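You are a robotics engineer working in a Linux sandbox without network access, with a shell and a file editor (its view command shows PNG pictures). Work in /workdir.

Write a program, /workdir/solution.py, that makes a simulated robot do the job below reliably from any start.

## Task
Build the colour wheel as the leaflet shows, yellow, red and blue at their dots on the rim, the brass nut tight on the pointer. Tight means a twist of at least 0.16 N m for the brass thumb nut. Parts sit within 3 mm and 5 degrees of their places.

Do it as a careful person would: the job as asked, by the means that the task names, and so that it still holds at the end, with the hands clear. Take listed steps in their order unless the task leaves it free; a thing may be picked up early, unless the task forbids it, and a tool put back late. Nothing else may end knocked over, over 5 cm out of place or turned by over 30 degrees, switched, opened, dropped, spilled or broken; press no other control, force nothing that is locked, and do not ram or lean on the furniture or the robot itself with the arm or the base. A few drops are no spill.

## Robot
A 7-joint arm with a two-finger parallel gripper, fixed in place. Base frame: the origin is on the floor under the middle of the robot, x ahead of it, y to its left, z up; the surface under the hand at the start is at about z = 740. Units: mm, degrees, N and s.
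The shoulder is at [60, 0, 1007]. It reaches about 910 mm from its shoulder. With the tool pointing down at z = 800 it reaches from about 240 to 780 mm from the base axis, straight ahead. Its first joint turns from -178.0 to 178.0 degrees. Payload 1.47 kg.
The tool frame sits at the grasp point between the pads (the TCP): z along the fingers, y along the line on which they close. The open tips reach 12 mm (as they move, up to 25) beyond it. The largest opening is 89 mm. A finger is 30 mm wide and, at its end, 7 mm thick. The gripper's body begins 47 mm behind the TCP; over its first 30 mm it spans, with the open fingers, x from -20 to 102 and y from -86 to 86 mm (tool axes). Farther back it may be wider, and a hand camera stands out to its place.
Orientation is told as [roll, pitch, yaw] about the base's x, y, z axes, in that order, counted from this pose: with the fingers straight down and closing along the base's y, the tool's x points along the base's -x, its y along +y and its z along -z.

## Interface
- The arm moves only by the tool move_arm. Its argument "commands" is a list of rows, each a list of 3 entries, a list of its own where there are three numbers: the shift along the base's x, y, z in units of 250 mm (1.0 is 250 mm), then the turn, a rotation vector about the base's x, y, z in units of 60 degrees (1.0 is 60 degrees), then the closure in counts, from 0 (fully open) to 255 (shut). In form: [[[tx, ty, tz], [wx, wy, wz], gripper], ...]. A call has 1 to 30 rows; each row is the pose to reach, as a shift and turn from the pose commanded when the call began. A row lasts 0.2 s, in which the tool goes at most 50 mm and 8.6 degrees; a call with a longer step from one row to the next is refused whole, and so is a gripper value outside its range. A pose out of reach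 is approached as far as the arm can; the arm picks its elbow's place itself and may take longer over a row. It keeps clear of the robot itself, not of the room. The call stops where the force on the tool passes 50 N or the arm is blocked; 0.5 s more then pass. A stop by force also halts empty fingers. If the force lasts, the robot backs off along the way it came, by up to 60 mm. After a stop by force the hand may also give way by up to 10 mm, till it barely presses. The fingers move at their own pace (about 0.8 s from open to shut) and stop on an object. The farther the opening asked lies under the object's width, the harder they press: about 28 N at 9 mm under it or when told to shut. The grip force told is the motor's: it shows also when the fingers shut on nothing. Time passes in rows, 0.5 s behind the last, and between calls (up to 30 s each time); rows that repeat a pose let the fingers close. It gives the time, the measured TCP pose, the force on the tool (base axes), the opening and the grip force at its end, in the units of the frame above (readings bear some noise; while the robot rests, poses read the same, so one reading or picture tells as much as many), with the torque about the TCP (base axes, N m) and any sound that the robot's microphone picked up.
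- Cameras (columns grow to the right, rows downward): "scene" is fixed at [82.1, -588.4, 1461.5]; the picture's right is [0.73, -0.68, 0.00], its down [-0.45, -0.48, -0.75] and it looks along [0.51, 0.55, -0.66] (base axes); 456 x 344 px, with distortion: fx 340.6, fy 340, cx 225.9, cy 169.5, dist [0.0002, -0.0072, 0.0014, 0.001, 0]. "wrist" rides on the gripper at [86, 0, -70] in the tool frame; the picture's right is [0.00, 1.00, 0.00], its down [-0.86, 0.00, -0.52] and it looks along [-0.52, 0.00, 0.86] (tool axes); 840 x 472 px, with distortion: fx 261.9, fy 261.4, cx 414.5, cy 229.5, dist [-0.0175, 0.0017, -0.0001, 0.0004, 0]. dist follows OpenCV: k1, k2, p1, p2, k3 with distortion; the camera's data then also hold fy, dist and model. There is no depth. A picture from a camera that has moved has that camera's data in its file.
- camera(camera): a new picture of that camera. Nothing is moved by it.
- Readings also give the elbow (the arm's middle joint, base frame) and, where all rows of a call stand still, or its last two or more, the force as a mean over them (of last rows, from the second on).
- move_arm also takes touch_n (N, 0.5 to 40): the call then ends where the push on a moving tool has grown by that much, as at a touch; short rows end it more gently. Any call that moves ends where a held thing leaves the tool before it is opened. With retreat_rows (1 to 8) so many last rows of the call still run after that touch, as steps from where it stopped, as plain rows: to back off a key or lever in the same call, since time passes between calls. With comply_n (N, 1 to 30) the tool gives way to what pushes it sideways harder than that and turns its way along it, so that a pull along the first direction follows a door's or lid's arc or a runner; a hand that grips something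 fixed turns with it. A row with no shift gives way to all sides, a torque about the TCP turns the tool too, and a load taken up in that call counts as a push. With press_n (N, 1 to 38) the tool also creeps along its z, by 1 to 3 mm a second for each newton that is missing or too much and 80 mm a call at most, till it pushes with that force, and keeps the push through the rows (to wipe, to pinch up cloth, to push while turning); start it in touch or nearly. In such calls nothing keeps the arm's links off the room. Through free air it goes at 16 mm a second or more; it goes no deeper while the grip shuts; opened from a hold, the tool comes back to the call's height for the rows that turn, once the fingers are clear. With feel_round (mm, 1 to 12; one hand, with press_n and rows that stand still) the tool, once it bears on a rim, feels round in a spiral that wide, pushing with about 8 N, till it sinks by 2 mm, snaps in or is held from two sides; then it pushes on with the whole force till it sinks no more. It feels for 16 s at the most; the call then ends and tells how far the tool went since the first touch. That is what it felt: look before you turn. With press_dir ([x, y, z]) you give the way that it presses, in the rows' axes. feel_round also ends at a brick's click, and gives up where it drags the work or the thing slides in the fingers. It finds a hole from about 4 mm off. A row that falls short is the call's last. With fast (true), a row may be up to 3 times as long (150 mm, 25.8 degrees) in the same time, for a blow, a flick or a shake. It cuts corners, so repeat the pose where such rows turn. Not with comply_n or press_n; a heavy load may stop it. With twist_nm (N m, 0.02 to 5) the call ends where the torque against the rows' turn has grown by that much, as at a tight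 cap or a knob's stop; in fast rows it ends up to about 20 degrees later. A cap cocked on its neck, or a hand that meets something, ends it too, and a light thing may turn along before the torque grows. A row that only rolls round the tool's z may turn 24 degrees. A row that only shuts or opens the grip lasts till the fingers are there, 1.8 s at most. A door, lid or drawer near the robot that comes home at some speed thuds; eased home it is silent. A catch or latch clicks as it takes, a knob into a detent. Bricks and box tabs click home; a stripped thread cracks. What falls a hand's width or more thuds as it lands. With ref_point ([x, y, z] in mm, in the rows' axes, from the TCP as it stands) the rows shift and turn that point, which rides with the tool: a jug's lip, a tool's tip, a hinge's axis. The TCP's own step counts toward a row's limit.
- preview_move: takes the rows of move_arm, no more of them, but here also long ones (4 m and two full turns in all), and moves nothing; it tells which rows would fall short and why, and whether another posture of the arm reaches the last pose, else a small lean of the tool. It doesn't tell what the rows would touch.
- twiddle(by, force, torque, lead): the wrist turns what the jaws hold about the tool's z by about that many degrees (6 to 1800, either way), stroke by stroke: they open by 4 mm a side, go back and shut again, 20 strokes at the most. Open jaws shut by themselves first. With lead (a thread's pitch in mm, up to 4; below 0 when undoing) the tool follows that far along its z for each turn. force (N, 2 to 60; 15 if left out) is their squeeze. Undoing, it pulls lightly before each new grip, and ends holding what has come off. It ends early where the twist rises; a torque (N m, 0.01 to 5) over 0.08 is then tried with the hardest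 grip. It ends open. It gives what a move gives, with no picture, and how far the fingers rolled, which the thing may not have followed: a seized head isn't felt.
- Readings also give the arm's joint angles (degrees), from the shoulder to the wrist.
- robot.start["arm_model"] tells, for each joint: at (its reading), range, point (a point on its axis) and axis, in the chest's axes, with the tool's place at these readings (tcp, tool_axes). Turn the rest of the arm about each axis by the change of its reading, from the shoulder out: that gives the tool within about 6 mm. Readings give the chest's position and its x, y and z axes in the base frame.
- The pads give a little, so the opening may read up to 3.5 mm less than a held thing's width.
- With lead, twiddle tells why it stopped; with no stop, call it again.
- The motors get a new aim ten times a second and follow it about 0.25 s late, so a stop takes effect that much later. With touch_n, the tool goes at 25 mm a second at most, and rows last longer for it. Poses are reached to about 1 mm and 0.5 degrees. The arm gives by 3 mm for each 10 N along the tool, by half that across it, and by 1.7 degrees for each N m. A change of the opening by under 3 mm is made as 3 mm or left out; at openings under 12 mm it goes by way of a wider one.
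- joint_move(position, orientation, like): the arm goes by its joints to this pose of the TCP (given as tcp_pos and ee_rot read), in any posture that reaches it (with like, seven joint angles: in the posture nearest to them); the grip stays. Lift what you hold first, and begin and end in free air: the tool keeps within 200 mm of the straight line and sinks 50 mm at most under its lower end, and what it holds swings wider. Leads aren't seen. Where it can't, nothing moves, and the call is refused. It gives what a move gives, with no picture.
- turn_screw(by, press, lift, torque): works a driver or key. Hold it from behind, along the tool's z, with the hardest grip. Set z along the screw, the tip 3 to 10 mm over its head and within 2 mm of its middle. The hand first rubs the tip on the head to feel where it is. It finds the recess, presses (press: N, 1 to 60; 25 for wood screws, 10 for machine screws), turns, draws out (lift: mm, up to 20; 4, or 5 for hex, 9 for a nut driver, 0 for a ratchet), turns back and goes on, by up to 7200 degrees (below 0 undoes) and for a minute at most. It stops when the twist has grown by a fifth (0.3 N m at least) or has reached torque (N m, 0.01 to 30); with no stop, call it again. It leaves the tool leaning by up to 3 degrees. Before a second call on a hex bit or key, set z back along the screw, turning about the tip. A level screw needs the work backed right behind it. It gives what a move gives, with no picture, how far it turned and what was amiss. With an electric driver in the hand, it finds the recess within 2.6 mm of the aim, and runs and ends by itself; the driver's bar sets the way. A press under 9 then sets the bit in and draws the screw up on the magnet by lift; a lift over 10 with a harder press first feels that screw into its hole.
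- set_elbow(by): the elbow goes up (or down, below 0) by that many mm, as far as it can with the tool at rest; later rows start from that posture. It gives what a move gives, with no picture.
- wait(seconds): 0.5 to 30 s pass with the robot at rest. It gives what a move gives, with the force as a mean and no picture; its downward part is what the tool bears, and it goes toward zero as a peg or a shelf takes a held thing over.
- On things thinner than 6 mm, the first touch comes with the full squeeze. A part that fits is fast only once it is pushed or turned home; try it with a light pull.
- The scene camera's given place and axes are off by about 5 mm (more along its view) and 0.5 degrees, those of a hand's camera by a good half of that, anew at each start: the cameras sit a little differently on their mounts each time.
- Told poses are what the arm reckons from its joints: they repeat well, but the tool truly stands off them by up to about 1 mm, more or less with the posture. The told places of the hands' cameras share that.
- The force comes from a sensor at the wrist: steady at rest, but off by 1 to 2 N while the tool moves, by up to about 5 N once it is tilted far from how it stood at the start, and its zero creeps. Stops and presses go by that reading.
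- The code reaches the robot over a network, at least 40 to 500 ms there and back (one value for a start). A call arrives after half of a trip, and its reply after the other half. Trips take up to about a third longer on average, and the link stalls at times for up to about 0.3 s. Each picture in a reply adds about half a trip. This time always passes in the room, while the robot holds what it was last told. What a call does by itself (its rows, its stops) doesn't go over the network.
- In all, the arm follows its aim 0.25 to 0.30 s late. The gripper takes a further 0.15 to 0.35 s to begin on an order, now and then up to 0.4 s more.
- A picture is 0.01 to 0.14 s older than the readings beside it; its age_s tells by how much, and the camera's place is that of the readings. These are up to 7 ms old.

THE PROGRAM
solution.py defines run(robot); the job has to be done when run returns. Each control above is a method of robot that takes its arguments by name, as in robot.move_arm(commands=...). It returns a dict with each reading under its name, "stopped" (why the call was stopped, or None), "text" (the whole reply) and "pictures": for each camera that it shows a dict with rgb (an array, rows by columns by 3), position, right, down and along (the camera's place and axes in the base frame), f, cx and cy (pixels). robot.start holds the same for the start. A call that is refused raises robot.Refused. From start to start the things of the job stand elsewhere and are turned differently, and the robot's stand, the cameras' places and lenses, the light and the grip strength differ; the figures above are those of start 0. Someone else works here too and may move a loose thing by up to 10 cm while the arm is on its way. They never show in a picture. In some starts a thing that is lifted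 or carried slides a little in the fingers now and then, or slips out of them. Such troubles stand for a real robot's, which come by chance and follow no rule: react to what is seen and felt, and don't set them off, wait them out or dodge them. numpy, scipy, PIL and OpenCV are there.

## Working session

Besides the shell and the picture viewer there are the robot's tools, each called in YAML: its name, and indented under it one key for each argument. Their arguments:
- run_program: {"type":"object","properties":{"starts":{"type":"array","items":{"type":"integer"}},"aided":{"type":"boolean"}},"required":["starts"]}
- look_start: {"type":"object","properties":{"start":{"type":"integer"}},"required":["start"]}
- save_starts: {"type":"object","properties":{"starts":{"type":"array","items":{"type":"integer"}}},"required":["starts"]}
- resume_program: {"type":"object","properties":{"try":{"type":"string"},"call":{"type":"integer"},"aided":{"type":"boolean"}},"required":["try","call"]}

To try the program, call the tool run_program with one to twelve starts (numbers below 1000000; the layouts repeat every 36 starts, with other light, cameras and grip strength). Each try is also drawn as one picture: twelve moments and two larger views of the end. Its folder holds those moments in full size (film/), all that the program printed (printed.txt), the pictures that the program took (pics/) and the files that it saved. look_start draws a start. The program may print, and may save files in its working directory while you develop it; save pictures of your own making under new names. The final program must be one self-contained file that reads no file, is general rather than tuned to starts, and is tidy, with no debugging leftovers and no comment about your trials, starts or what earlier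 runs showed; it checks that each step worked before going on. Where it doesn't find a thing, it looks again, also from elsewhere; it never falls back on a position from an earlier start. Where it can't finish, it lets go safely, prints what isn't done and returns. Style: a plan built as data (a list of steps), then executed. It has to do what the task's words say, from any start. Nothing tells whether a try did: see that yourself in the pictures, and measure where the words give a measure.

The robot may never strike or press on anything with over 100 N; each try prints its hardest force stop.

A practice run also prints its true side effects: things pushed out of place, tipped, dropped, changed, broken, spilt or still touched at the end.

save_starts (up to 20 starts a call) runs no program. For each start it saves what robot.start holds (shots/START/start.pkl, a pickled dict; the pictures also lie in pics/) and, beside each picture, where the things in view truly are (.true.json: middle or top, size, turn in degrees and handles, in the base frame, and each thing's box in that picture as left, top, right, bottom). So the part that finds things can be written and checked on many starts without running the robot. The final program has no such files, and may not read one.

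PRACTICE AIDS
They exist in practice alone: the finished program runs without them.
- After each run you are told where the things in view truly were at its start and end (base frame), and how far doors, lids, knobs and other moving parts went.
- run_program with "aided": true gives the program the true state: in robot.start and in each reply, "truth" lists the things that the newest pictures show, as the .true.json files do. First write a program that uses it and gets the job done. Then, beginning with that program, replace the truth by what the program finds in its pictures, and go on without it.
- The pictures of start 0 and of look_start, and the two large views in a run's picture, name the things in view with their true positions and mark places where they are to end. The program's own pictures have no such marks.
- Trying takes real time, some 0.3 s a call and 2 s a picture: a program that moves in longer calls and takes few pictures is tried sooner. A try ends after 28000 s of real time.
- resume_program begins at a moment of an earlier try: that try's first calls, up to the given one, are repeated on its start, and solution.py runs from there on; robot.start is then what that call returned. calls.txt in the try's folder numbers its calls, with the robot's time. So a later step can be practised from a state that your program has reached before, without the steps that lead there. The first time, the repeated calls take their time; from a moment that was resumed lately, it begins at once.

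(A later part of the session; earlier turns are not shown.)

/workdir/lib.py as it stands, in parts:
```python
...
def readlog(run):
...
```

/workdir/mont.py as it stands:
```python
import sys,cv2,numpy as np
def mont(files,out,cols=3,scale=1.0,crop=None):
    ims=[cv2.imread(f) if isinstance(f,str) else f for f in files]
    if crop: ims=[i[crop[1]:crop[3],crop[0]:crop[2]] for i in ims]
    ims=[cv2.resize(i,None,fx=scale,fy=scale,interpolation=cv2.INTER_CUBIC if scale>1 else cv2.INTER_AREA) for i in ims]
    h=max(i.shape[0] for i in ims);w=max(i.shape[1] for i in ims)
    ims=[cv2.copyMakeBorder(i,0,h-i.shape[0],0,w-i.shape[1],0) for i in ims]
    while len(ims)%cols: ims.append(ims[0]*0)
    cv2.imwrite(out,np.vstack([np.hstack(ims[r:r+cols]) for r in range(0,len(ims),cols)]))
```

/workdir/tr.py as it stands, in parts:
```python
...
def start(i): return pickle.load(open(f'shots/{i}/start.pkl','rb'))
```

```bash
cd /workdir && grep -n -A60 "SETBACK there is no room" runs/016_start0/trace.txt | head -190; cat lib.py
```

```text
86:SETBACK there is no room to take hold of the large yellow
87-   look 83
88-  swing [ 11.5 -25.9   2.5 136.9  -7.2  44.9  17.8]
89-   look 87
90-   look 89
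91-   disc True [624.71  90.16 772.25  -0.     0.16]
92-   fit large yellow 3 [767.68 404.44 757.42  14.63   0.31] 0.95
93-   fit pale yellow 3 [ 441.91 -162.12  750.18   23.33    0.42] 0.97
94-   fit large orange 3 [ 334.08 -236.77  749.84 -149.19    0.56] 0.91
95-   fit pale orange 3 [682.23 330.47 758.3    0.47   1.14] 0.92
96-   fit pale red 3 [ 742.99 -147.13  759.32    8.62    0.9 ] 0.94
97-   fit large purple 3 [ 740.   -360.31  757.41  138.8     9.36] 0.94
98-   fit pale purple 3 [366.19 167.37 749.72 167.18   1.08] 0.96
99-   fit pale blue 3 [599.88 313.3  758.59   0.02   1.03] 0.95
100-   fit large green 3 [483.12 543.4  754.17 104.64  15.75] 0.95
101-   fit pale green 3 [ 543.52 -145.98  759.36  -57.46    0.79] 0.91
102-   fit sleeve 3 [371.84  -4.78 754.17   1.86   0.  ] 0.79
103-   fit pointer 3 [656.8  -83.02 761.02  -0.12   0.05] 0.85
104-   fit nut 3 [424.1   83.54 752.67   0.19   0.  ] 0.78
105-  plan large yellow False lean 28 spin -165 [ 30. 810. 788.   0. -28.  -0.] [ 50. 525. 780.  12. -25.  25.]
106-   look 93
107-   fit large yellow 1 [766.27 403.85 760.19  14.     5.08] 0.84
108:SETBACK there is no room to take hold of the large yellow
109-   look 99
110-  swing [ 16.8 -30.2   5.6 139.4  -8.7  48.   26.9]
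111-   look 103
112-  swing [-12.9 -31.4  -7.3 140.2   6.4  48.1 -23.9]
113-   look 107
114-   disc True [624.38  90.34 772.38   0.02   0.14]
115-   fit large yellow 3 [767.27 403.86 758.19  14.65   0.29] 0.93
116-   fit pale yellow 3 [ 441.7  -161.76  750.58   23.39    0.19] 0.97
117-   fit large orange 3 [ 334.06 -236.4   750.38 -149.34    0.46] 0.91
118-   fit pale orange 3 [681.86 330.22 758.79   0.47   1.07] 0.93
119-   fit pale red 3 [ 742.61 -146.83  759.65    8.52    1.01] 0.95
120-   fit large purple 3 [ 739.74 -359.69  757.76  138.62    9.06] 0.94
121-   fit pale purple 3 [366.14 167.33 750.1  167.13   0.46] 0.95
122-   fit pale blue 3 [599.68 313.36 758.87  -0.14   0.57] 0.95
123-   fit large green 3 [483.17 543.05 754.53 104.31  15.19] 0.93
124-   fit pale green 3 [ 543.42 -145.63  759.75  -57.85    0.85] 0.94
125-   fit sleeve 3 [371.76  -4.76 754.17   1.82   0.  ] 0.79
126-   fit pointer 3 [656.48 -82.98 761.17  -0.01   0.7 ] 0.81
127-   fit nut 3 [423.93  83.9  752.67  -1.45   0.  ] 0.82
128-  plan large yellow False lean 28 spin -165 [ 30. 810. 789.  -0. -28.  -0.] [ 50. 525. 780.  12. -25.  25.]
129-   look 111
130-   fit large yellow 1 [766.28 403.75 759.96  14.13   4.24] 0.85
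131:SETBACK there is no room to take hold of the large yellow
132-   look 117
133-   look 119
134-  swing [-21.5 -16.1 -11.3 127.3  14.2  48.3 -40.6]
135-   look 123
136-   disc True [624.8   89.83 772.52  -0.07   0.14]
137-   fit large yellow 3 [767.51 403.83 757.98  14.29   0.14] 0.96
138-   fit pale yellow 3 [ 442.01 -161.86  750.83   22.93    1.23] 0.96
139-   fit large orange 3 [ 333.88 -237.31  749.5  -149.29    0.46] 0.92
140-   fit pale orange 3 [682.27 330.71 758.19   0.46   1.38] 0.93
141-   fit pale red 3 [ 742.83 -146.99  759.28    8.63    1.12] 0.92
142-   fit large purple 3 [ 739.9  -359.87  757.81  138.7     8.92] 0.86
143-   fit pale purple 3 [366.35 167.46 749.65 167.38   0.6 ] 0.96
144-   fit pale blue 3 [599.96 313.66 758.3    0.14   1.21] 0.94
145-   fit large green 3 [483.11 543.95 753.57 104.04  15.54] 0.95
146-   fit pale green 3 [ 543.48 -145.69  759.67  -57.52    0.55] 0.92
147-   fit sleeve 3 [371.79  -4.72 754.17   0.67   0.  ] 0.77
148-   fit pointer 3 [656.95 -82.96 760.94  -0.02   1.69] 0.86
149-   fit nut 3 [423.97  83.78 752.67  13.77   0.  ] 0.76
150-  plan large yellow False lean 28 spin -165 [ 30. 810. 789.  -0. -28.  -0.] [ 50. 525. 780.  12. -25.  25.]
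151-   look 127
152-   fit large yellow 1 [766.11 403.61 760.06  14.09   3.86] 0.85
153:SETBACK there is no room to take hold of the large yellow
154-   look 133
155-   look 135
156-  swing [-13.9 -13.1  -4.6 125.6  10.   43.8 -24.5]
157-   look 139
158-   disc True [624.21  90.02 772.62  -0.02   0.14]
159-   fit large yellow 3 [766.77 403.74 758.27  14.41   0.24] 0.96
160-   fit pale yellow 3 [ 441.59 -162.03  750.08   23.77    0.4 ] 0.95
161-   fit large orange 3 [ 333.66 -236.88  749.85 -148.84    0.65] 0.89
162-   fit pale orange 3 [681.65 330.17 758.95   0.26   0.96] 0.94
163-   fit pale red 3 [ 742.71 -147.1   759.3     8.55    1.02] 0.92
164-   fit large purple 3 [ 739.08 -359.24  758.58  139.06    9.56] 0.92
165-   fit pale purple 3 [366.03 167.49 750.05 167.39   0.74] 0.94
166-   fit pale blue 3 [599.48 313.23 758.94  -0.21   1.4 ] 0.95
167-   fit large green 3 [483.17 543.16 754.26 103.52  15.54] 0.92
168-   fit pale green 3 [ 543.29 -145.73  759.47  -57.52    1.35] 0.93
169-   fit sleeve 3 [371.55  -4.88 754.17  -1.34   0.  ] 0.79
170-   fit pointer 3 [656.46 -83.02 760.85   0.07   0.55] 0.82
171-   fit nut 3 [424.24  83.8  752.67   2.49   0.  ] 0.82
172-  plan large yellow False lean 28 spin -165 [ 30. 809. 789.  -0. -28.  -0.] [ 50. 525. 780.  12. -25.  25.]
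173-   look 143
174-   fit large yellow 1 [766.27 403.86 759.74  13.91   5.06] 0.81
175:SETBACK there is no room to take hold of the large yellow
176-   look 149
177-   look 151
178-  swing [-17.7 -32.7  -7.7 140.8   8.2  49.4 -29.3]
179-   look 155
180-   disc True [624.37  90.17 772.76  -0.01   0.14]
181-   fit large yellow 3 [ 763.79  409.14  756.8  -169.15    6.55] 0.31
182-   fit large yellow 3 [767.71 404.26 757.71  14.87   0.83] 0.92
183-   fit pale yellow 3 [ 441.62 -161.83  750.59   23.41    0.47] 0.95
184-   fit large orange 3 [ 333.95 -236.31  750.34 -149.32    0.26] 0.88
185-   fit pale orange 3 [682.18 330.45 758.28   0.43   1.15] 0.92
186-   fit pale red 3 [ 743.05 -147.56  758.91    8.25    1.49] 0.9
187-   fit large purple 3 [ 738.77 -358.66  759.3   138.44    9.37] 0.93
188-   fit pale purple 3 [366.08 167.48 749.75 166.8    0.99] 0.96
189-   fit pale blue 3 [599.9  313.45 758.4    0.04   0.84] 0.94
190-   fit large green 3 [482.84 543.   754.65 105.54  15.59] 0.95
191-   fit pale green 3 [ 543.48 -145.85  759.52  -57.53    0.88] 0.93
192-   fit sleeve 3 [371.63  -4.83 754.17  -1.84   0.  ] 0.79
193-   fit pointer 3 [656.51 -83.05 760.96  -0.15   0.13] 0.83
194-   fit nut 3 [423.73  83.92 752.67   3.86   0.  ] 0.83
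195-  plan large yellow False lean 28 spin -165 [ 30. 810. 789.   0. -29.   0.] [ 50. 525. 780.  12. -25.  25.]
196-   look 159
197-   fit large yellow 1 [766.26 403.73 759.86  14.1    3.56] 0.87
198:SETBACK there is no room to take hold of the large yellow
199-   look 165
200-   look 167
201-  swing [-16.1 -11.9 -14.  123.6  13.1  46.6 -37.9]
202-   look 171
203-   disc True [624.62  89.88 772.75   0.01   0.12]
204-   fit large yellow 3 [767.63 404.4  757.4   14.42   0.18] 0.96
205-   fit pale yellow 3 [ 441.8  -161.97  750.48   23.34    0.87] 0.95
206-   fit large orange 3 [ 333.56 -237.56  749.18 -149.28    0.23] 0.9
207-   fit pale orange 3 [682.28 331.12 757.64   0.53   1.36] 0.92
208-   fit pale red 3 [ 742.73 -146.77  759.36    8.76    1.14] 0.9
209-   fit large purple 3 [ 739.63 -359.63  757.93  138.43    8.92] 0.84
210-   fit pale purple 3 [366.03 167.41 749.67 167.01   0.62] 0.96
211-   fit pale blue 3 [599.75 313.9  757.99  -0.05   1.1 ] 0.93
212-   fit large green 3 [482.82 544.48 753.19 103.5   15.53] 0.91
213-   fit pale green 3 [ 543.38 -145.58  759.67  -57.44    0.57] 0.92
214-   fit sleeve 3 [371.6   -4.64 754.17  -0.62   0.  ] 0.79
215-   fit pointer 3 [656.75 -82.96 760.8   -0.06   1.06] 0.85
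216-   fit nut 3 [425.15  83.85 751.31 124.22  90.  ] 0.72
217-  plan large yellow False lean 28 spin -165 [ 30. 810. 788.   0. -28.  -0.] [ 50. 525. 780.  12. -25.  25.]
218-   look 175
219-   fit large yellow 1 [765.77 404.2  760.28  14.39   4.42] 0.83
220-  plan large yellow False lean 28 spin -165 [ 30. 808. 791.  -4. -29.   0.] [ 50. 525. 780.  12. -25.  25.]
221-   look 177
222-   fit large yellow 2 [766.23 403.03 759.85  14.21   0.53] 0.79
223-  feel False off [-0.19 -0.24  0.59] F [-1.6, 0.2, 0.6] call 179
224-  took 12.8 [29.  66.2  1.3 53.9 -2.  31.5  1.5] t 412.3
225-  feel True off [0.45 0.3  4.65] F [-1.2, 0.1, 0.3] call 183
226-  swing [ -0.6   1.3  46.2 108.7 -22.6  54.7  55.9]
227-   look 191
228-   look 193
229-   look 195
230-   disc True [624.55  90.26 772.76   0.03   0.11]
231-   fit large yellow 3 [401.64 405.94 748.68  59.77   0.41] 0.97
232-   fit pale yellow 3 [ 441.74 -162.39  749.42   23.31    0.35] 0.96
233-   fit large orange 3 [ 333.71 -237.24  749.06 -149.14    0.24] 0.91
234-   fit pale orange 3 [682.18 330.64 757.8    0.31   1.25] 0.92
235-   fit pale red 3 [ 743.27 -147.48  758.28    8.15    1.17] 0.92
236-   fit large purple 3 [ 739.85 -360.04  757.71  138.85    9.52] 0.93
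237-   fit pale purple 3 [365.99 167.44 749.28 167.31   1.12] 0.96
238-   fit pale blue 3 [599.78 313.45 758.15  -0.1    1.2 ] 0.93
239-   fit large green 3 [483.18 543.9  753.91 104.3   15.66] 0.95
240-   fit pale green 3 [ 543.47 -146.18  758.54  -57.78    1.28] 0.91
241-   fit sleeve 3 [371.76  -4.84 754.17  -0.42   0.  ] 0.8
242-   fit pointer 3 [657.01 -83.03 760.3   -0.11   0.6 ] 0.86
243-   fit nut 3 [ 425.27   84.31  751.31 -152.01   90.  ] 0.74
244-  plan large yellow True lean 0 spin 180 [ 50. 531. 775.  -0.   0.  10.] [  8. 669. 803.  -0.  -0.  -8.]
245-   look 199
246-   fit large yellow 1 [401.58 405.73 749.63  59.87   0.53] 0.99
247-  plan large yellow True lean 0 spin 180 [ 50. 531. 776.   0.   0.  10.] [  8. 669. 803.  -0.  -0.  -8.]
248-   look 201
249-   fit large yellow 2 [401.39 405.57 749.82  60.01   0.23] 0.96
250-  feel False off [-0.47  0.05 -0.45] F [-0.3, -0.1, -0.1] call 203
251-  took 12.4 [ 32.2  28.5  18.4 114.4 -13.8  38.8  -0.9] t 469.5
252-SETBACK a move ended early: stopped in row 20: the held thing left the tool; the commanded pose is now the measured one
253-   look 211
254-   look 213
255-   look 215
256-   disc True [624.49  90.42 772.7    0.01   0.09]
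257-   fit large yellow 3 [664.3  198.98 781.36  15.     0.94] 0.95
258-   fit pale yellow 3 [ 441.71 -162.02  749.91   22.87    0.35] 0.95
# dev: load src pieces into one namespace
import glob,pickle,time,sys
for _f in sorted(glob.glob('/workdir/src/[a-y]_*.py')): exec(compile(open(_f).read(),_f,'exec'))
from mont import mont
np.set_printoptions(precision=2,suppress=True,linewidth=170)
NOM=frame(np.array([[0,-.8559,-.5172],[1,0,0],[0,-.5172,.8559]]),(86.3,0,-69.5))
M4=frame(turn([0.03,0.12,-0.04])[:3,:3],(-0.1,-2.14,1.11))
def oldview(n,white=None,mount=M4):
    d=pickle.load(open('/workdir/runs/'+n+'.pkl','rb'));c=d['pic'];t=told_pose(c)
    return View(c,t@mount,t@inverse(NOM),d['width'],white_of(c) if white is None else white)
def pv(p):
    return np.r_[p[:3,3],heading(p[:3,0]),np.degrees(np.arcsin(np.clip(p[:2,2],-1,1)))]
def draw(view,items,size=None,scale=3,blind=None):
    "items: (shape,pose)"
    im=np.uint8(np.clip(view.rgb*200,0,255))[:,:,::-1]
    pts=[]
    for k,(sh,p) in enumerate(items):
        m=view.hand if blind is None or k else np.maximum(view.hand,blind)
        for e in sh.edges(view,p,True):
            e=unhidden(view,p,e,m)
            if len(e.points): pts.append(view.project(apply(p,e.points)))
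    pts=np.concatenate(pts) if pts else np.array([[420.,236]])
    o=np.zeros(2,int)
    if size:
        c=((pts.min(0)+pts.max(0))/2).astype(int);o=np.clip(c-size//2,0,[840-size,472-size]);im=im[o[1]:o[1]+size,o[0]:o[0]+size]
    im=cv2.resize(im,None,fx=scale,fy=scale,interpolation=cv2.INTER_CUBIC)
    for q in pts: cv2.circle(im,tuple(int(a) for a in (((q-o+.5)*scale-.5)*16).round()),14,(255,0,255),-1,cv2.LINE_AA,4)
    return im
def readlog(run):
    out=[]
    with open(f'/workdir/runs/{run}/log.pkl','rb') as f:
        while True:
            try: out.append(pickle.load(f))
            except EOFError: break
    for n,kw,r in out:
        if isinstance(r,dict):
            for p in r['pictures'].values(): p['rgb']=cv2.imdecode(p['rgb'],1)
    return out
def logviews(run,mount=np.eye(4)):
    vs=[];w=None;op=88
    for n,kw,r in readlog(run):
        if isinstance(r,dict) and 'width' in r: op=r['width']
        if n=='camera':
            c=r['pictures']['wrist'];w=white_of(c) if w is None else w;t=told_pose(c)
            vs.append(View(c,t@mount,t@inverse(CAMERA),op,w))
    return vs
TN={'sleeve':'pointer sleeve','nut':'brass thumb nut','pointer':'wheel pointer'}
def allparts(): return [Segment(n) for n in PAINTS]+[Sleeve(),Pointer(),Nut()]
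def mid(part,pose): c=part.cloud;return apply(pose,(c.min(0)+c.max(0))/2)
def cases(run,kinds=('sight',)):
    import pickle
    log=readlog(run)
    for c in pickle.load(open(f'/workdir/runs/{run}/cases.pkl','rb')):
        if c['kind'] not in kinds or c['call']>=len(log) or log[c['call']][0]!='camera': continue
        r=log[c['call']][2];p=r['pictures']['wrist'];t=told_pose(p)
        op=next(q['width'] for _,_,q in log[c['call']::-1] if isinstance(q,dict) and 'width' in q)
        b=Bench();b.disc_pose,b.board_pose=c['disc'],c['board']
        for n,(q,s) in c['parts'].items(): b.parts[n].pose,b.parts[n].seated=q,s
        tr={x['name']:x for x in r.get('truth') or []}
        yield c,View(p,t@c['mount'],t@inverse(CAMERA),op,c['white']),b,b.parts[c['name']],tr.get(TN.get(c['name'],c['name']+' segment')),tr.get('colour wheel disc')
def views_at(run,calls):
    import pickle,os
    log=readlog(run);f=f'/workdir/runs/{run}/cases.pkl'
    vs=logviews(run)[:5];b=Bench();b.find_disc(vs[0]);m=b.calibrate(vs);w=white_of(next(r for n,_,r in log if n=='camera')['pictures']['wrist']);out=[]
    for k in calls:
        p=log[k][2]['pictures']['wrist'];t=told_pose(p);op=next(q['width'] for _,_,q in log[k::-1] if isinstance(q,dict) and 'width' in q)
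        out.append(View(p,t@m,t@inverse(CAMERA),op,w))
    return b,vs,out
```

View /workdir/runs/016_start0/film.png

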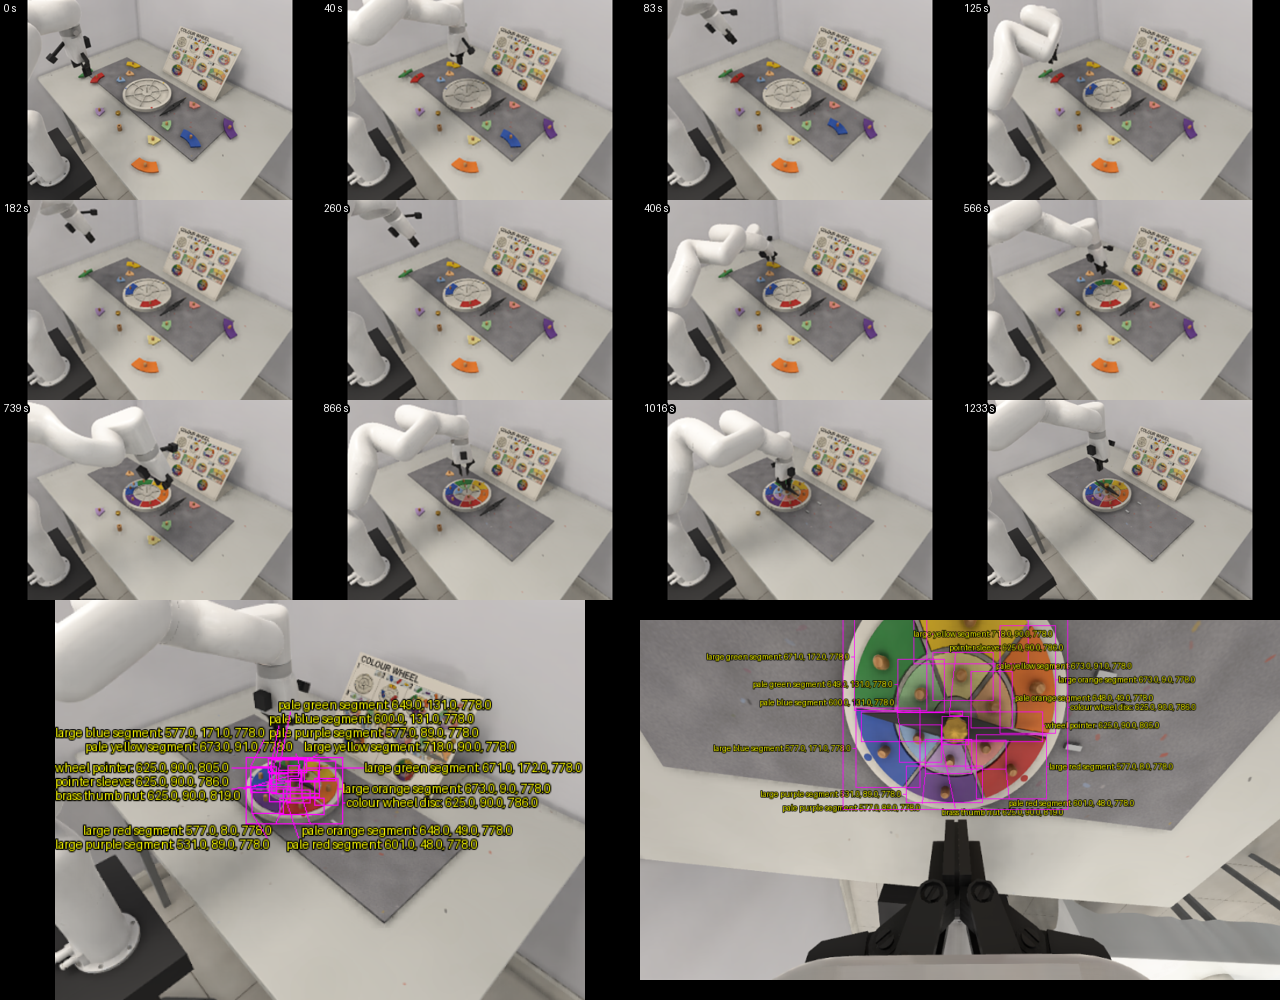

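```bash
cd /workdir && awk '/plan sleeve/{f=1} f' runs/016_start9/trace.txt | grep -v "^   disc" | cut -c1-170 | head -230
```

```text
  plan sleeve True lean 0 spin 0 [ 29. 371. 776.   0.   0.   2.] [ -1. 516. 808.  -0.   0.   1.]
   look 307
   fit sleeve 2 [ 383.21  182.21  754.33 -147.71    0.  ] 0.88
  plan sleeve True lean 0 spin 0 [ 29. 371. 776.  -0.   0.   3.] [ -1. 516. 808.  -0.   0.   1.]
   look 309
   fit sleeve 3 [ 382.99  181.96  754.33 -138.5     0.  ] 0.86
  plan sleeve True lean 0 spin 0 [ 29. 371. 776.  -0.   0.  12.] [ -1. 516. 808.  -0.   0.   1.]
   look 311
   fit sleeve 4 [ 382.8   181.91  754.33 -127.13    0.  ] 0.85
  plan sleeve True lean 0 spin 0 [ 29. 371. 776.  -0.   0.  -7.] [ -1. 516. 808.  -0.   0.   1.]
   look 313
   fit sleeve 5 [ 382.81  181.95  754.33 -178.45    0.  ] 0.86
  plan sleeve True lean 0 spin 0 [ 29. 371. 776.  -0.   0.   2.] [ -1. 516. 808.  -0.   0.   1.]
   look 315
   fit sleeve 6 [ 382.79  181.91  754.33 -159.2     0.  ] 0.87
SETBACK the sleeve does not keep its place
   look 321
   look 323
  swing [-26.7 -17.8 -13.6 128.2  15.2  50.5 -48.1]
   look 327
   fit sleeve 3 [383.47 182.11 754.33   0.98   0.  ] 0.83
   fit pointer 3 [ 608.09 -183.5   761.9    -0.06    0.33] 0.83
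   fit nut 3 [ 441.41 -193.65  761.83   -7.51    0.  ] 0.83
   look 330
   fit sleeve 1 [383.15 182.03 754.33  -0.25   0.  ] 0.86
  plan sleeve True lean 0 spin 0 [ 29. 371. 776.  -0.   0.   0.] [ -1. 517. 808.  -0.  -0.   1.]
   look 333
   fit sleeve 2 [ 383.03  181.92  754.33 -148.87    0.  ] 0.88
  plan sleeve True lean 0 spin 0 [ 29. 371. 776.  -0.   0.   2.] [ -1. 517. 808.  -0.  -0.   1.]
   look 335
   fit sleeve 3 [ 383.    181.87  754.33 -138.76    0.  ] 0.9
  plan sleeve True lean 0 spin 0 [ 29. 371. 776.  -0.   0.  12.] [ -1. 517. 808.  -0.  -0.   1.]
   look 337
   fit sleeve 4 [ 382.87  181.93  754.33 -149.74    0.  ] 0.88
  plan sleeve True lean 0 spin 0 [ 29. 371. 776.  -0.   0.   1.] [ -1. 517. 808.  -0.  -0.   1.]
   look 339
   fit sleeve 5 [ 382.85  181.91  754.33 -147.65    0.  ] 0.88
  feel False off [0.01 0.33 0.76] F [-0.4, 0.1, 0.2] call 341
  took 22.0 [ -4.2   5.   32.9 149.5  -5.7  26.7   1.5] t 591.1
   look 345
   grip sleeve [ 0.   -0.11 -0.45 -0.01  0.1   0.  ] 0.73 at [ 576.33  -10.58  850.5  -179.68    0.86]
  settle [-0.18 -0.53  0.45 -0.26  0.38  0.24]
  feel True off [-0.07 -0.42  8.55] F [-1.0, 0.3, 0.3] call 349
   look 351
   grip sleeve [ 0.46  0.02  0.   -0.    0.02 -0.17] 0.76 at [ 576.45  -11.59  843.44 -179.5     0.95]
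  settle [-0.21  0.49  0.23 -0.04  0.15 -0.02]
  feel False off [-0.91 -0.19 -0.17] F [-0.9, -0.1, 0.0] call 355
  feel True off [ 0.9  -0.1  39.43] F [-0.9, 0.2, 0.2] call 356
SETBACK the sleeve sticks on its way down
  feel True off [-0.59  0.29  3.7 ] F [-0.9, -0.4, 0.2] call 361
  swing [ 30.5 -19.1  16.3 128.4 -15.8  53.9  54.1]
   look 368
   look 370
  swing [-28.6 -29.8 -10.1 138.   12.7  52.1 -44. ]
   look 374
   fit sleeve 3 [353.1  169.21 754.33  -0.69   0.  ] 0.84
   fit pointer 3 [ 607.8  -183.45  761.94    0.01    1.05] 0.85
   fit nut 3 [ 441.18 -193.53  761.83   36.92    0.  ] 0.88
  swing [ 29.2 -33.5   0.9 151.    0.7  62.4   0. ]
   look 379
   fit sleeve 1 [352.92 169.   754.33  -1.12   0.  ] 0.87
  plan sleeve True lean 0 spin 0 [ 30. 338. 776.   0.   0.  -1.] [ -1. 516. 808.  -0.  -0. -29.]
   look 382
   fit sleeve 2 [ 352.83  168.97  754.33 -146.94    0.  ] 0.89
  plan sleeve True lean 0 spin 0 [ 30. 338. 776.   0.   0.   3.] [ -1. 516. 808.  -0.  -0.  31.]
   look 384
   fit sleeve 3 [ 352.85  168.81  754.33 -143.26    0.  ] 0.9
  feel False off [ 0.02 -0.07  0.06] F [-0.6, -0.1, 0.3] call 386
  took 21.6 [ 28.9  -1.    1.3 156.3  -0.5  24.7  -6.5] t 668.0
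   look 389
   grip sleeve [-0.   -0.05 -0.46 -0.    0.07 -0.09] 0.89 at [ 575.43  -10.64  850.44 -150.37    0.72]
  settle [-0.02  0.26  1.02  0.45 -0.22  0.36]
  feel False off [-0.02 -0.52 -0.88] F [-0.6, 0.1, 0.1] call 393
  feel True off [ 0.4   0.7  39.22] F [-0.2, 0.5, 0.5] call 394
SETBACK the sleeve sticks on its way down
  feel True off [-0.36 -0.04  3.36] F [-0.7, -0.2, 0.1] call 399
   look 404
   look 406
  swing [-30.2 -10.5 -17.2 120.5  18.4  53.7 -56.3]
   look 410
   fit sleeve 3 [352.47 169.48 754.33   5.05   0.  ] 0.83
   fit pointer 3 [ 608.17 -183.73  761.23   -0.04    1.57] 0.87
   fit nut 3 [ 441.4  -193.59  761.83   33.81    0.  ] 0.78
  swing [ 29.5 -33.6   0.8 150.8   0.6  62.8   0.1]
   look 415
   fit sleeve 1 [352.32 169.75 754.33   7.97   0.  ] 0.87
  plan sleeve True lean 0 spin 0 [ 30. 338. 776.   0.   0. -22.] [ -1. 515. 808.  -0.  -0. -29.]
   look 418
   fit sleeve 2 [ 352.28  169.82  754.33 -167.98    0.  ] 0.87
  plan sleeve True lean 0 spin 0 [ 30. 338. 776.   0.   0. -18.] [ -1. 515. 808.  -0.  -0. -29.]
   look 420
   fit sleeve 3 [ 351.95  169.61  754.33 -164.04    0.  ] 0.86
  feel False off [ 0.51  0.13 -0.34] F [-0.9, -0.3, 0.2] call 422
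  took 21.6 [ 24.8  -0.6   5.6 155.7   0.3  25.4  13.7] t 737.5
   look 426
   grip sleeve [ 0.   -0.09 -0.4  -0.    0.15  0.11] 0.65 at [575.12 -11.35 850.89 150.02   0.87]
  settle [ 0.05  0.13  0.17 -0.02 -0.02 -0.1 ]
  feel True off [ 0.05 -0.27  8.27] F [-0.9, -0.1, 0.3] call 429
   look 431
   grip sleeve [ 0.69 -0.    0.01  0.   -0.2  -0.35] 0.7 at [575.34 -12.32 843.23 150.36   0.84]
  settle [-0.15  0.19 -0.13  0.15 -0.03 -0.27]
  feel False off [-0.14 -0.1  -0.03] F [-1.0, -0.4, 0.3] call 435
  feel True off [-0.2   0.5   2.87] F [-1.5, -0.2, 0.7] call 436
   look 439
  seated? sleeve [ 0.01  0.02 -0.02 -0.    0.   -3.35] 0.85 rise 0.0
  plan pointer True lean 0 spin 0 [-18. 578. 784.  -1.  -1.  18.] [ -1. 515. 828.  -0.  -0.  91.]
   look 442
   fit pointer 4 [ 608.14 -183.86  761.16  179.95    1.92] 0.81
  plan pointer True lean 0 spin 0 [-18. 578. 784.  -2.  -1.  18.] [ -1. 515. 828.  -0.  -0.  91.]
   look 444
   fit pointer 5 [ 608.09 -183.9   761.25  179.93    0.46] 0.77
  feel False off [ 0.07 -0.48 -0.36] F [-0.7, -0.2, 0.0] call 446
  took 24.0 [-12.3  34.1  -7.4 101.6   6.6  45.  -23.1] t 774.3
SETBACK a move ended early: stopped in row 5: the held thing left the tool; the commanded pose is now the measured one
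   look 454
   look 456
  swing [ 26.6 -19.8  11.7 129.9 -14.3  50.7  45.9]
   look 460
   fit pointer 3 [ 609.22 -177.89  761.49    1.52    0.11] 0.87
   fit nut 3 [ 441.18 -193.74  761.83   -6.99    0.  ] 0.83
  plan pointer True lean 0 spin 0 [-18. 577. 784.   0.   0.  19.] [ -1. 515. 828.  -0.  -0. -89.]
   look 464
   fit pointer 4 [ 609.28 -178.1   761.33 -178.46    0.02] 0.79
  plan pointer True lean 0 spin 0 [-18. 577. 784.   0.  -0.  20.] [ -1. 515. 828.  -0.  -0. -89.]
   look 466
   fit pointer 5 [ 609.18 -178.14  761.34 -178.48    0.17] 0.75
  feel False off [-0.12 -0.45  0.34] F [-0.7, -0.7, 0.2] call 468
  took 24.0 [ -9.4  33.9  -9.9 102.1   8.6  44.6 -25.6] t 811.9
SETBACK a move ended early: stopped in row 17: the held thing left the tool; the commanded pose is now the measured one
  swing [-28.2 -29.7 -10.5 138.1  12.6  51.9 -43.8]
   look 478
  swing [  5.8 -47.5   1.5 150.1  -2.1  53.1   7.9]
   look 482
   look 484
   fit pointer 3 [ 610.86 -136.58  776.75  114.83   10.74] 0.8
   fit nut 3 [ 441.22 -193.6   761.83   -6.76    0.  ] 0.89
  plan pointer False lean 19 spin 0 [-14. 565. 804.  -5.  -7. -52.] [-28. 590. 779.  -1. -19.  -2.]
   look 488
   fit pointer 4 [ 610.82 -136.55  776.86  114.89   10.91] 0.76
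  plan pointer True lean 0 spin 0 [-14. 569. 799.  10.   5. -51.] [ -1. 515. 828.  -0.  -0. -88.]
   look 490
   fit pointer 5 [ 610.6  -136.47  777.07  114.84   10.97] 0.76
  feel False off [-0.53  0.05 -0.37] F [-0.8, -0.4, 0.5] call 492
  took 24.0 [-31.1  35.3  16.   97.7   0.8  53.7  47.6] t 856.1
   look 495
   grip pointer [-0.54 -0.16 -0.46 -0.03  0.11 -0.02] 0.95 at [575.3  -10.73 840.84  90.79   0.72]
  settle [ 0.51  0.01 -0.35  0.18 -0.22 -0.04]
  feel False off [-0.1   0.11  0.35] F [-1.1, -0.7, -0.1] call 499
  feel False off [0.7  0.1  2.54] F [-2.1, 0.0, 4.2] call 500
   look 503
  seated? pointer [ 0.   -0.08  0.14  2.24  0.51  0.04] 0.78 rise 1.0
   look 505
   fit nut 1 [ 441.05 -193.8   761.83   -7.28    0.  ] 0.83
  plan nut True lean 0 spin 0 [-27. 427. 783.  -0.   0.  20.] [ -1. 515. 843.   0.  -0.   1.]
   look 508
   fit nut 2 [ 441.11 -193.87  761.83  172.43    0.  ] 0.81
  plan nut True lean 0 spin 0 [-27. 428. 783.  -0.   0.  19.] [ -1. 515. 843.   0.  -0.   1.]
   look 510
   fit nut 3 [ 441.07 -193.91  761.83  171.48    0.  ] 0.85
  feel False off [0.59 0.74 0.26] F [-1.2, -0.3, 0.2] call 512
  took 24.0 [-24.2  11.2  -2.7 137.8   1.3  31.2 -19.5] t 888.4
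   look 515
   grip nut [-0.   -0.07 -0.6   0.    0.03 -0.54] 0.68 at [ 575.23  -11.92  848.91 -179.62    0.79]
  settle [ 0.18  0.35  0.77 -0.56  0.08 -0.25]
  feel True off [-0.32 -0.04  1.87] F [-0.9, -0.6, 0.3] call 519
   look 522
  seated? nut [-0.    0.01  7.5  -0.    0.   -0.49] 0.91 rise 7.5
   look 525
  seated? nut [ 0.    0.    7.55 -0.01 -0.01 -1.93] 0.86 rise 7.6
  feel False off [-0.5   0.25  0.27] F [-1.1, -0.4, 0.4] call 527
  twist fingers rolled: 1060.0; strokes: 7 [574.56 -11.26 848.28]
  twist fingers rolled: 900.0; strokes: 6 [574.86 -10.46 845.18]
  twist fingers rolled: 220.0; strokes: 4; stopped: the twist at the wrist rose to the torque asked for [573.86 -10.66 845.28]
   look 532
  seated? nut [  0.    -0.    -0.41  -0.     0.01 -23.83] 0.84 rise 0.4
   look 535
  seated? large blue [ 0.01 -0.29 -0.9  -0.27 -0.45  0.1 ] 0.95 rise 1.3
  seated? large red [-0.12 -0.28 -0.06 -0.18  0.26  0.01] 0.95 rise 0.3
  seated? large yellow [-0.39 -0.25 -0.66 -0.78  0.01  0.12] 0.91 rise 1.4
  seated? large green [ 0.08 -0.57 -0.23  0.22  0.08  0.24] 0.94 rise 0.5
  seated? large purple [ 0.02 -0.07 -0.97  0.08  0.34 -0.12] 0.93 rise 1.1
  seated? large orange [ 0.17  0.02  0.43 -0.47 -0.52 -0.66] 0.87 rise 1.0
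  seated? pale blue [-0.05  0.05  0.27  0.69 -0.41  0.69] 0.95 rise 0.8
  seated? pale red [-0.14 -0.17  0.27 -0.46 -0.8  -0.43] 0.94 rise 0.7
  seated? pale yellow [-0.27 -0.12  0.97 -0.36  0.46  0.36] 0.86 rise 1.2
  seated? pale green [-0.29  0.09 -0.78 -0.48 -0.89 -0.98] 0.74 rise 1.2
  seated? pale purple [-0.17 -0.23 -0.89  0.41 -0.59 -0.32] 0.94 rise 1.2
  seated? pale orange [-0.25 -0.31 -1.05 -0.53 -0.74  0.26] 0.82 rise 1.5
  seated? pointer [ 0.   -0.   -0.62  0.11  0.01 -0.26] 0.88 rise 0.7
  seated? nut [-0.   -0.01  1.32  0.   -0.01 21.26] 0.87 rise 1.3
```

View /workdir/runs/016_start9/film.png

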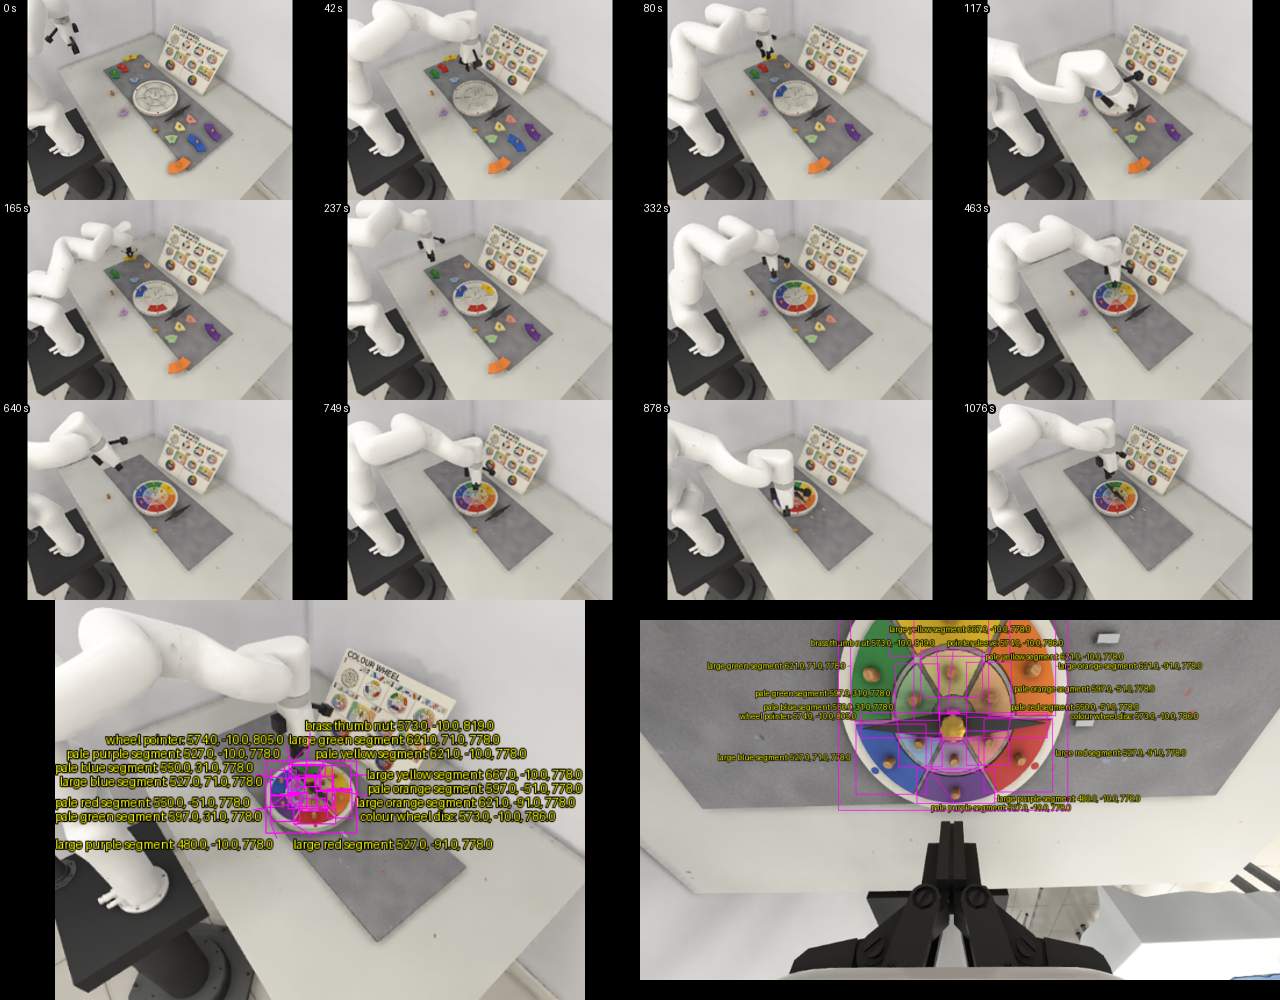

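```bash
cd /workdir && cat > t16.py <<'E'
from lib import *
run=sys.argv[1];log=readlog(run)
for a in sys.argv[2:]:
    lo,hi=map(int,a.split('-'))
    for k in range(lo,hi+1):
        n,kw,r=log[k]
        if n=='camera': 
            tr={x['name']:x for x in r.get('truth') or []}
            print(k,n,{q:(tr[q].get('middle'),tr[q].get('turn')) for q in tr if any(w in q for w in ('sleeve','disc','pointer','nut'))});continue
        c=kw.get('commands')
        print(k,n,{a:b for a,b in kw.items() if a!='commands'},len(c) if c else '',np.array(c[-1][0])*250 if c else '')
        print('     ',r if isinstance(r,str) else (r['t'],r['tcp_pos'],r['ee_rot'],'F',r['force'],'T',r['torque'],r['width'],r['stopped']))
E
python t16.py 016_start9 345-359 389-397 433-437
```

```text
345 camera {'pointer sleeve': (None, None), 'wheel pointer': (None, None), 'brass thumb nut': (None, None), 'colour wheel disc': (None, None)}
346 move_arm {} 3 [ 0.06 -0.34 -9.17]
      (598.3, [575.7, -10.1, 862.5], [-0.1, -0.2, 179.8], 'F', [-0.6, 0.1, -0.1], 'T', [-0.01, -0.1, 0.02], 22.0, None)
347 move_arm {} 2 [-0.32 -0.27 -0.15]
      (599.3, [575.7, -10.1, 862.7], [-0.1, -0.2, 179.7], 'F', [-0.6, 0.2, -0.2], 'T', [-0.03, -0.11, 0.02], 22.0, None)
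348 move_arm {} 2 [-0.32 -0.27 -0.35]
      (600.3, [575.2, -10.9, 862.8], [0.3, -0.5, -179.8], 'F', [-0.5, 0.0, -0.2], 'T', [0.0, -0.09, 0.02], 22.0, None)
349 move_arm {'touch_n': 3} 13 [  0.17   0.52 -12.45]
      (602.0, [575.3, -10.8, 858.9], [0.3, -0.5, -179.8], 'F', [-1.0, 0.3, 0.3], 'T', [0.0, -0.16, 0.02], 22.0, "stopped in row 6: the force on the tool changed by as much as was asked; the commanded pose now lies on the row's line, as far along as the tool got")
350 move_arm {} 3 [0. 0. 5.]
      (603.2, [575.3, -10.9, 864.6], [0.3, -0.5, -179.8], 'F', [-0.9, 0.0, -0.3], 'T', [0.0, -0.14, 0.01], 22.0, None)
351 camera {'pointer sleeve': (None, None), 'wheel pointer': (None, None), 'brass thumb nut': (None, None), 'colour wheel disc': (None, None)}
352 move_arm {} 3 [-0.26  0.68 -2.04]
      (604.5, [574.8, -9.9, 862.0], [-0.3, 0.0, 179.8], 'F', [-0.8, -0.3, -0.1], 'T', [0.05, -0.14, 0.02], 22.0, None)
353 move_arm {} 2 [ 0.21 -0.39 -0.03]
      (605.5, [575.6, -10.5, 862.1], [0.1, -0.3, 179.8], 'F', [-0.8, -0.1, -0.3], 'T', [0.02, -0.14, 0.02], 22.0, None)
354 move_arm {} 2 [-0.59  0.21 -0.13]
      (606.5, [574.8, -9.8, 862.2], [0.1, -0.3, 179.8], 'F', [-0.9, 0.0, -0.3], 'T', [0.0, -0.14, 0.02], 22.0, None)
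355 move_arm {'touch_n': 3} 13 [  0.21  -0.51 -12.23]
      (609.7, [574.1, -10.5, 849.8], [0.0, 0.3, 179.7], 'F', [-0.9, -0.1, 0.0], 'T', [0.01, -0.15, 0.02], 22.0, None)
356 move_arm {'touch_n': 5} 18 [  0.     0.   -44.83]
      (611.1, [575.0, -10.6, 844.4], [0.0, 0.3, 179.8], 'F', [-0.9, 0.2, 0.2], 'T', [-0.03, -0.14, 0.02], 22.0, "stopped in row 4: the force on the tool changed by as much as was asked; the commanded pose now lies on the row's line, as far along as the tool got")
357 move_arm {'press_n': 4, 'press_dir': [0, 0, -1], 'comply_n': 1.5} 10 [0 0 0]
      (613.7, [575.0, -10.6, 844.4], [0.0, 0.4, 179.8], 'F', [-1.4, 1.0, 3.3], 'T', [0.03, -0.11, 0.01], 22.0, None)
358 move_arm {'press_n': 8, 'press_dir': [0, 0, -1], 'comply_n': 1.5} 10 [0 0 0]
      (616.2, [575.0, -10.6, 844.3], [0.0, 0.6, 179.8], 'F', [-2.2, 0.3, 8.2], 'T', [0.01, -0.05, 0.02], 22.0, None)
359 move_arm {} 1 [0. 0. 0.]
      (617.0, [575.0, -10.6, 844.3], [0.0, 0.6, 179.8], 'F', [-2.1, 0.4, 8.1], 'T', [0.0, -0.06, 0.02], 22.0, None)
389 camera {'pointer sleeve': (None, None), 'wheel pointer': (None, None), 'brass thumb nut': (None, None), 'colour wheel disc': (None, None)}
390 move_arm {} 3 [ 0.5  -0.33 -8.97]
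      (674.2, [575.4, -10.4, 862.8], [0.0, -0.3, -150.3], 'F', [-0.9, -0.2, 0.0], 'T', [0.04, -0.14, 0.01], 21.6, None)
391 move_arm {} 2 [-0.58  0.04 -0.52]
      (675.1, [574.6, -10.0, 861.6], [0.0, -0.3, -150.3], 'F', [-0.5, -0.3, -0.1], 'T', [0.06, -0.08, 0.01], 21.6, None)
392 move_arm {} 2 [ 0.22 -0.36  0.68]
      (676.1, [574.8, -10.1, 863.3], [-0.2, 0.3, -149.7], 'F', [-0.8, 0.0, -0.1], 'T', [0.0, -0.12, 0.01], 21.6, None)
393 move_arm {'touch_n': 3} 14 [  0.02  -0.28 -13.02]
      (679.5, [574.8, -10.9, 849.4], [0.4, 0.0, -150.3], 'F', [-0.6, 0.1, 0.1], 'T', [-0.01, -0.1, 0.01], 21.6, None)
394 move_arm {'touch_n': 5} 18 [  0.     0.   -44.12]
      (681.0, [575.2, -10.2, 844.5], [0.4, 0.0, -150.3], 'F', [-0.2, 0.5, 0.5], 'T', [0.07, -0.12, 0.01], 20.4, "stopped in row 5: the force on the tool changed by as much as was asked; the commanded pose now lies on the row's line, as far along as the tool got")
395 move_arm {'press_n': 4, 'press_dir': [0, 0, -1], 'comply_n': 1.5} 10 [0 0 0]
      (683.6, [575.3, -10.3, 844.4], [0.4, 0.1, -150.3], 'F', [-1.5, 0.7, 3.8], 'T', [0.04, -0.05, 0.01], 20.4, None)
396 move_arm {'press_n': 8, 'press_dir': [0, 0, -1], 'comply_n': 1.5} 10 [0 0 0]
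      (686.2, [575.3, -10.3, 844.3], [0.5, 0.3, -150.3], 'F', [-1.6, 0.4, 8.1], 'T', [0.14, -0.06, 0.01], 20.4, None)
397 move_arm {} 1 [0. 0. 0.]
      (687.0, [575.4, -10.3, 844.3], [0.5, 0.3, -150.3], 'F', [-1.5, 0.7, 8.0], 'T', [0.08, -0.06, 0.01], 20.4, None)
433 move_arm {} 2 [ 0.35 -0.19 -0.67]
      (751.4, [574.4, -11.4, 860.8], [0.4, -0.1, 150.0], 'F', [-1.0, -0.2, -0.3], 'T', [0.04, -0.16, 0.01], 21.6, None)
434 move_arm {} 2 [-0.55  0.31  0.43]
      (752.4, [573.7, -10.9, 861.1], [-0.1, 0.0, 149.5], 'F', [-0.8, -0.2, -0.1], 'T', [0.03, -0.13, 0.01], 21.6, None)
435 move_arm {'touch_n': 3} 12 [  0.14  -0.2  -11.87]
      (755.4, [573.7, -11.2, 849.2], [0.0, -0.1, 150.0], 'F', [-1.0, -0.4, 0.3], 'T', [0.07, -0.16, 0.01], 21.6, None)
436 move_arm {'touch_n': 5} 18 [  0.     0.   -44.97]
      (759.7, [573.5, -10.7, 807.1], [0.0, -0.1, 150.0], 'F', [-1.5, -0.2, 0.7], 'T', [0.12, -0.12, 0.0], 20.4, "stopped in row 18: the force on the tool changed by as much as was asked; the commanded pose now lies on the row's line, as far along as the tool got")
437 move_arm {} 2 [0 0 0]
      (761.1, [574.3, -11.0, 807.1], [0.0, -0.1, 150.0], 'F', [-0.9, -0.3, 0.1], 'T', [0.06, -0.15, 0.01], 34.4, None)
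```

```bash
cd /workdir && cat > solution.py <<'E'
def run(robot):
    still=[[[0,0,0],[0,0,0],255]]
    print({k:robot.start[k] for k in ('tcp_pos','force','width')})
    for k in range(3):
        r=robot.move_arm(commands=still*5,press_n=5,press_dir=[0,0,-1],feel_round=2)
        print(r['text'])
        if r['tcp_pos'][2]<815: break
E
sed -n 355,359p runs/016_start9/calls.txt | cut -c1-200
```

```text
355 609.7 s move_arm
356 611.1 s move_arm
357 613.7 s move_arm
358 616.2 s move_arm
359 617.0 s move_arm
```

resume_program:
  try: "016_start9"
  call: 356
  aided: true

```text
start 9: the program ran to its end; ended at 618 s after 1 calls; force stops 0; side effects: wheel sleeve is still touched; picture: runs/017_start9/film.png
truly, at the start (base frame, mm): large yellow segment middle [663.0, 424.0, 762.0], turned 77.0 degrees; pale yellow segment middle [551.0, -255.0, 762.0], turned 0.0 degrees; large orange segment middle [415.0, -405.0, 760.0], turned -103.0 degrees; pale orange segment middle [710.0, 275.0, 762.0], turned -42.0 degrees; large red segment middle [558.0, 355.0, 762.0], turned 0.0 degrees; pale red segment middle [631.0, -255.0, 762.0], turned 0.0 degrees; large purple segment middle [673.0, -380.0, 762.0], turned 167.0 degrees; pale purple segment middle [369.0, 14.0, 753.0], turned 125.0 degrees; large blue segment middle [558.0, -375.0, 762.0], turned 0.0 degrees; pale blue segment middle [555.0, 196.0, 762.0], turned 64.0 degrees; large green segment middle [480.0, 335.0, 762.0], turned -4.0 degrees; pale green segment middle [474.0, -284.0, 762.0], turned 56.0 degrees; pointer sleeve middle [382.0, 183.0, 754.0], turned 74.0 degrees; wheel pointer middle [607.0, -183.0, 761.0], turned 0.0 degrees; brass thumb nut middle [440.0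, -193.0, 759.0], turned 104.0 degrees
truly, at the end (base frame, mm): large yellow segment middle [669.0, -10.0, 778.0], turned 0.0 degrees; pale yellow segment middle [623.0, -10.0, 778.0], turned 0.0 degrees; large orange segment middle [622.0, -91.0, 778.0], turned -60.0 degrees; pale orange segment middle [599.0, -51.0, 778.0], turned -60.0 degrees; large red segment middle [528.0, -91.0, 778.0], turned -120.0 degrees; pale red segment middle [551.0, -51.0, 778.0], turned -120.0 degrees; large purple segment middle [482.0, -10.0, 778.0], turned 180.0 degrees; pale purple segment middle [528.0, -10.0, 778.0], turned 180.0 degrees; large blue segment middle [529.0, 71.0, 778.0], turned 120.0 degrees; pale blue segment middle [551.0, 31.0, 778.0], turned 120.0 degrees; large green segment middle [623.0, 71.0, 778.0], turned 60.0 degrees; pale green segment middle [599.0, 31.0, 778.0], turned 59.0 degrees; pointer sleeve middle [575.0, -10.0, 787.0], turned 41.0 degrees; wheel pointer middle [607.0, -183.0, 761.0], turned 0.0 degrees; brass thumb nut middle [440.0, -193.0, 759.0], turned 104.0 degrees; colour wheel disc middle [575.0, -10.0, 786.0], turned -90.0 degrees
{'tcp_pos': [575.2, -10.5, 844.4], 'force': [-0.9, 0.2, 0.2], 'width': 22.0}
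t: 618.4
tcp_pos: [574.6, -9.7, 807.7]
ee_rot: [0.6, 0.0, 179.7]
force: [-1.1, -0.5, 0.3]
mean force: [-1.47, -0.36, 2.19]
torque: [0.06, -0.13, 0.02]
width: 22.0
finger_force: 27.9
joint angles: [-18.3, 22.3, 18.2, 117.5, -11.2, 41.8, 7.3]
elbow: [214.0, -34.0, 1258.9]
joints allow a turn about the tool's z of: [180.0, -210.0]
the tool went since the first touch: [-0.3, 0.7, -36.9]
chest position: [-0.0, 0.0, 1007.0]
chest axes: [[1.0, 0.0, 0.0], [0.0, 1.0, 0.0], [0.0, 0.0, 1.0]]
stopped in row 5: it sank and bears again, or is held from two sides; the commanded pose is now the measured one
```

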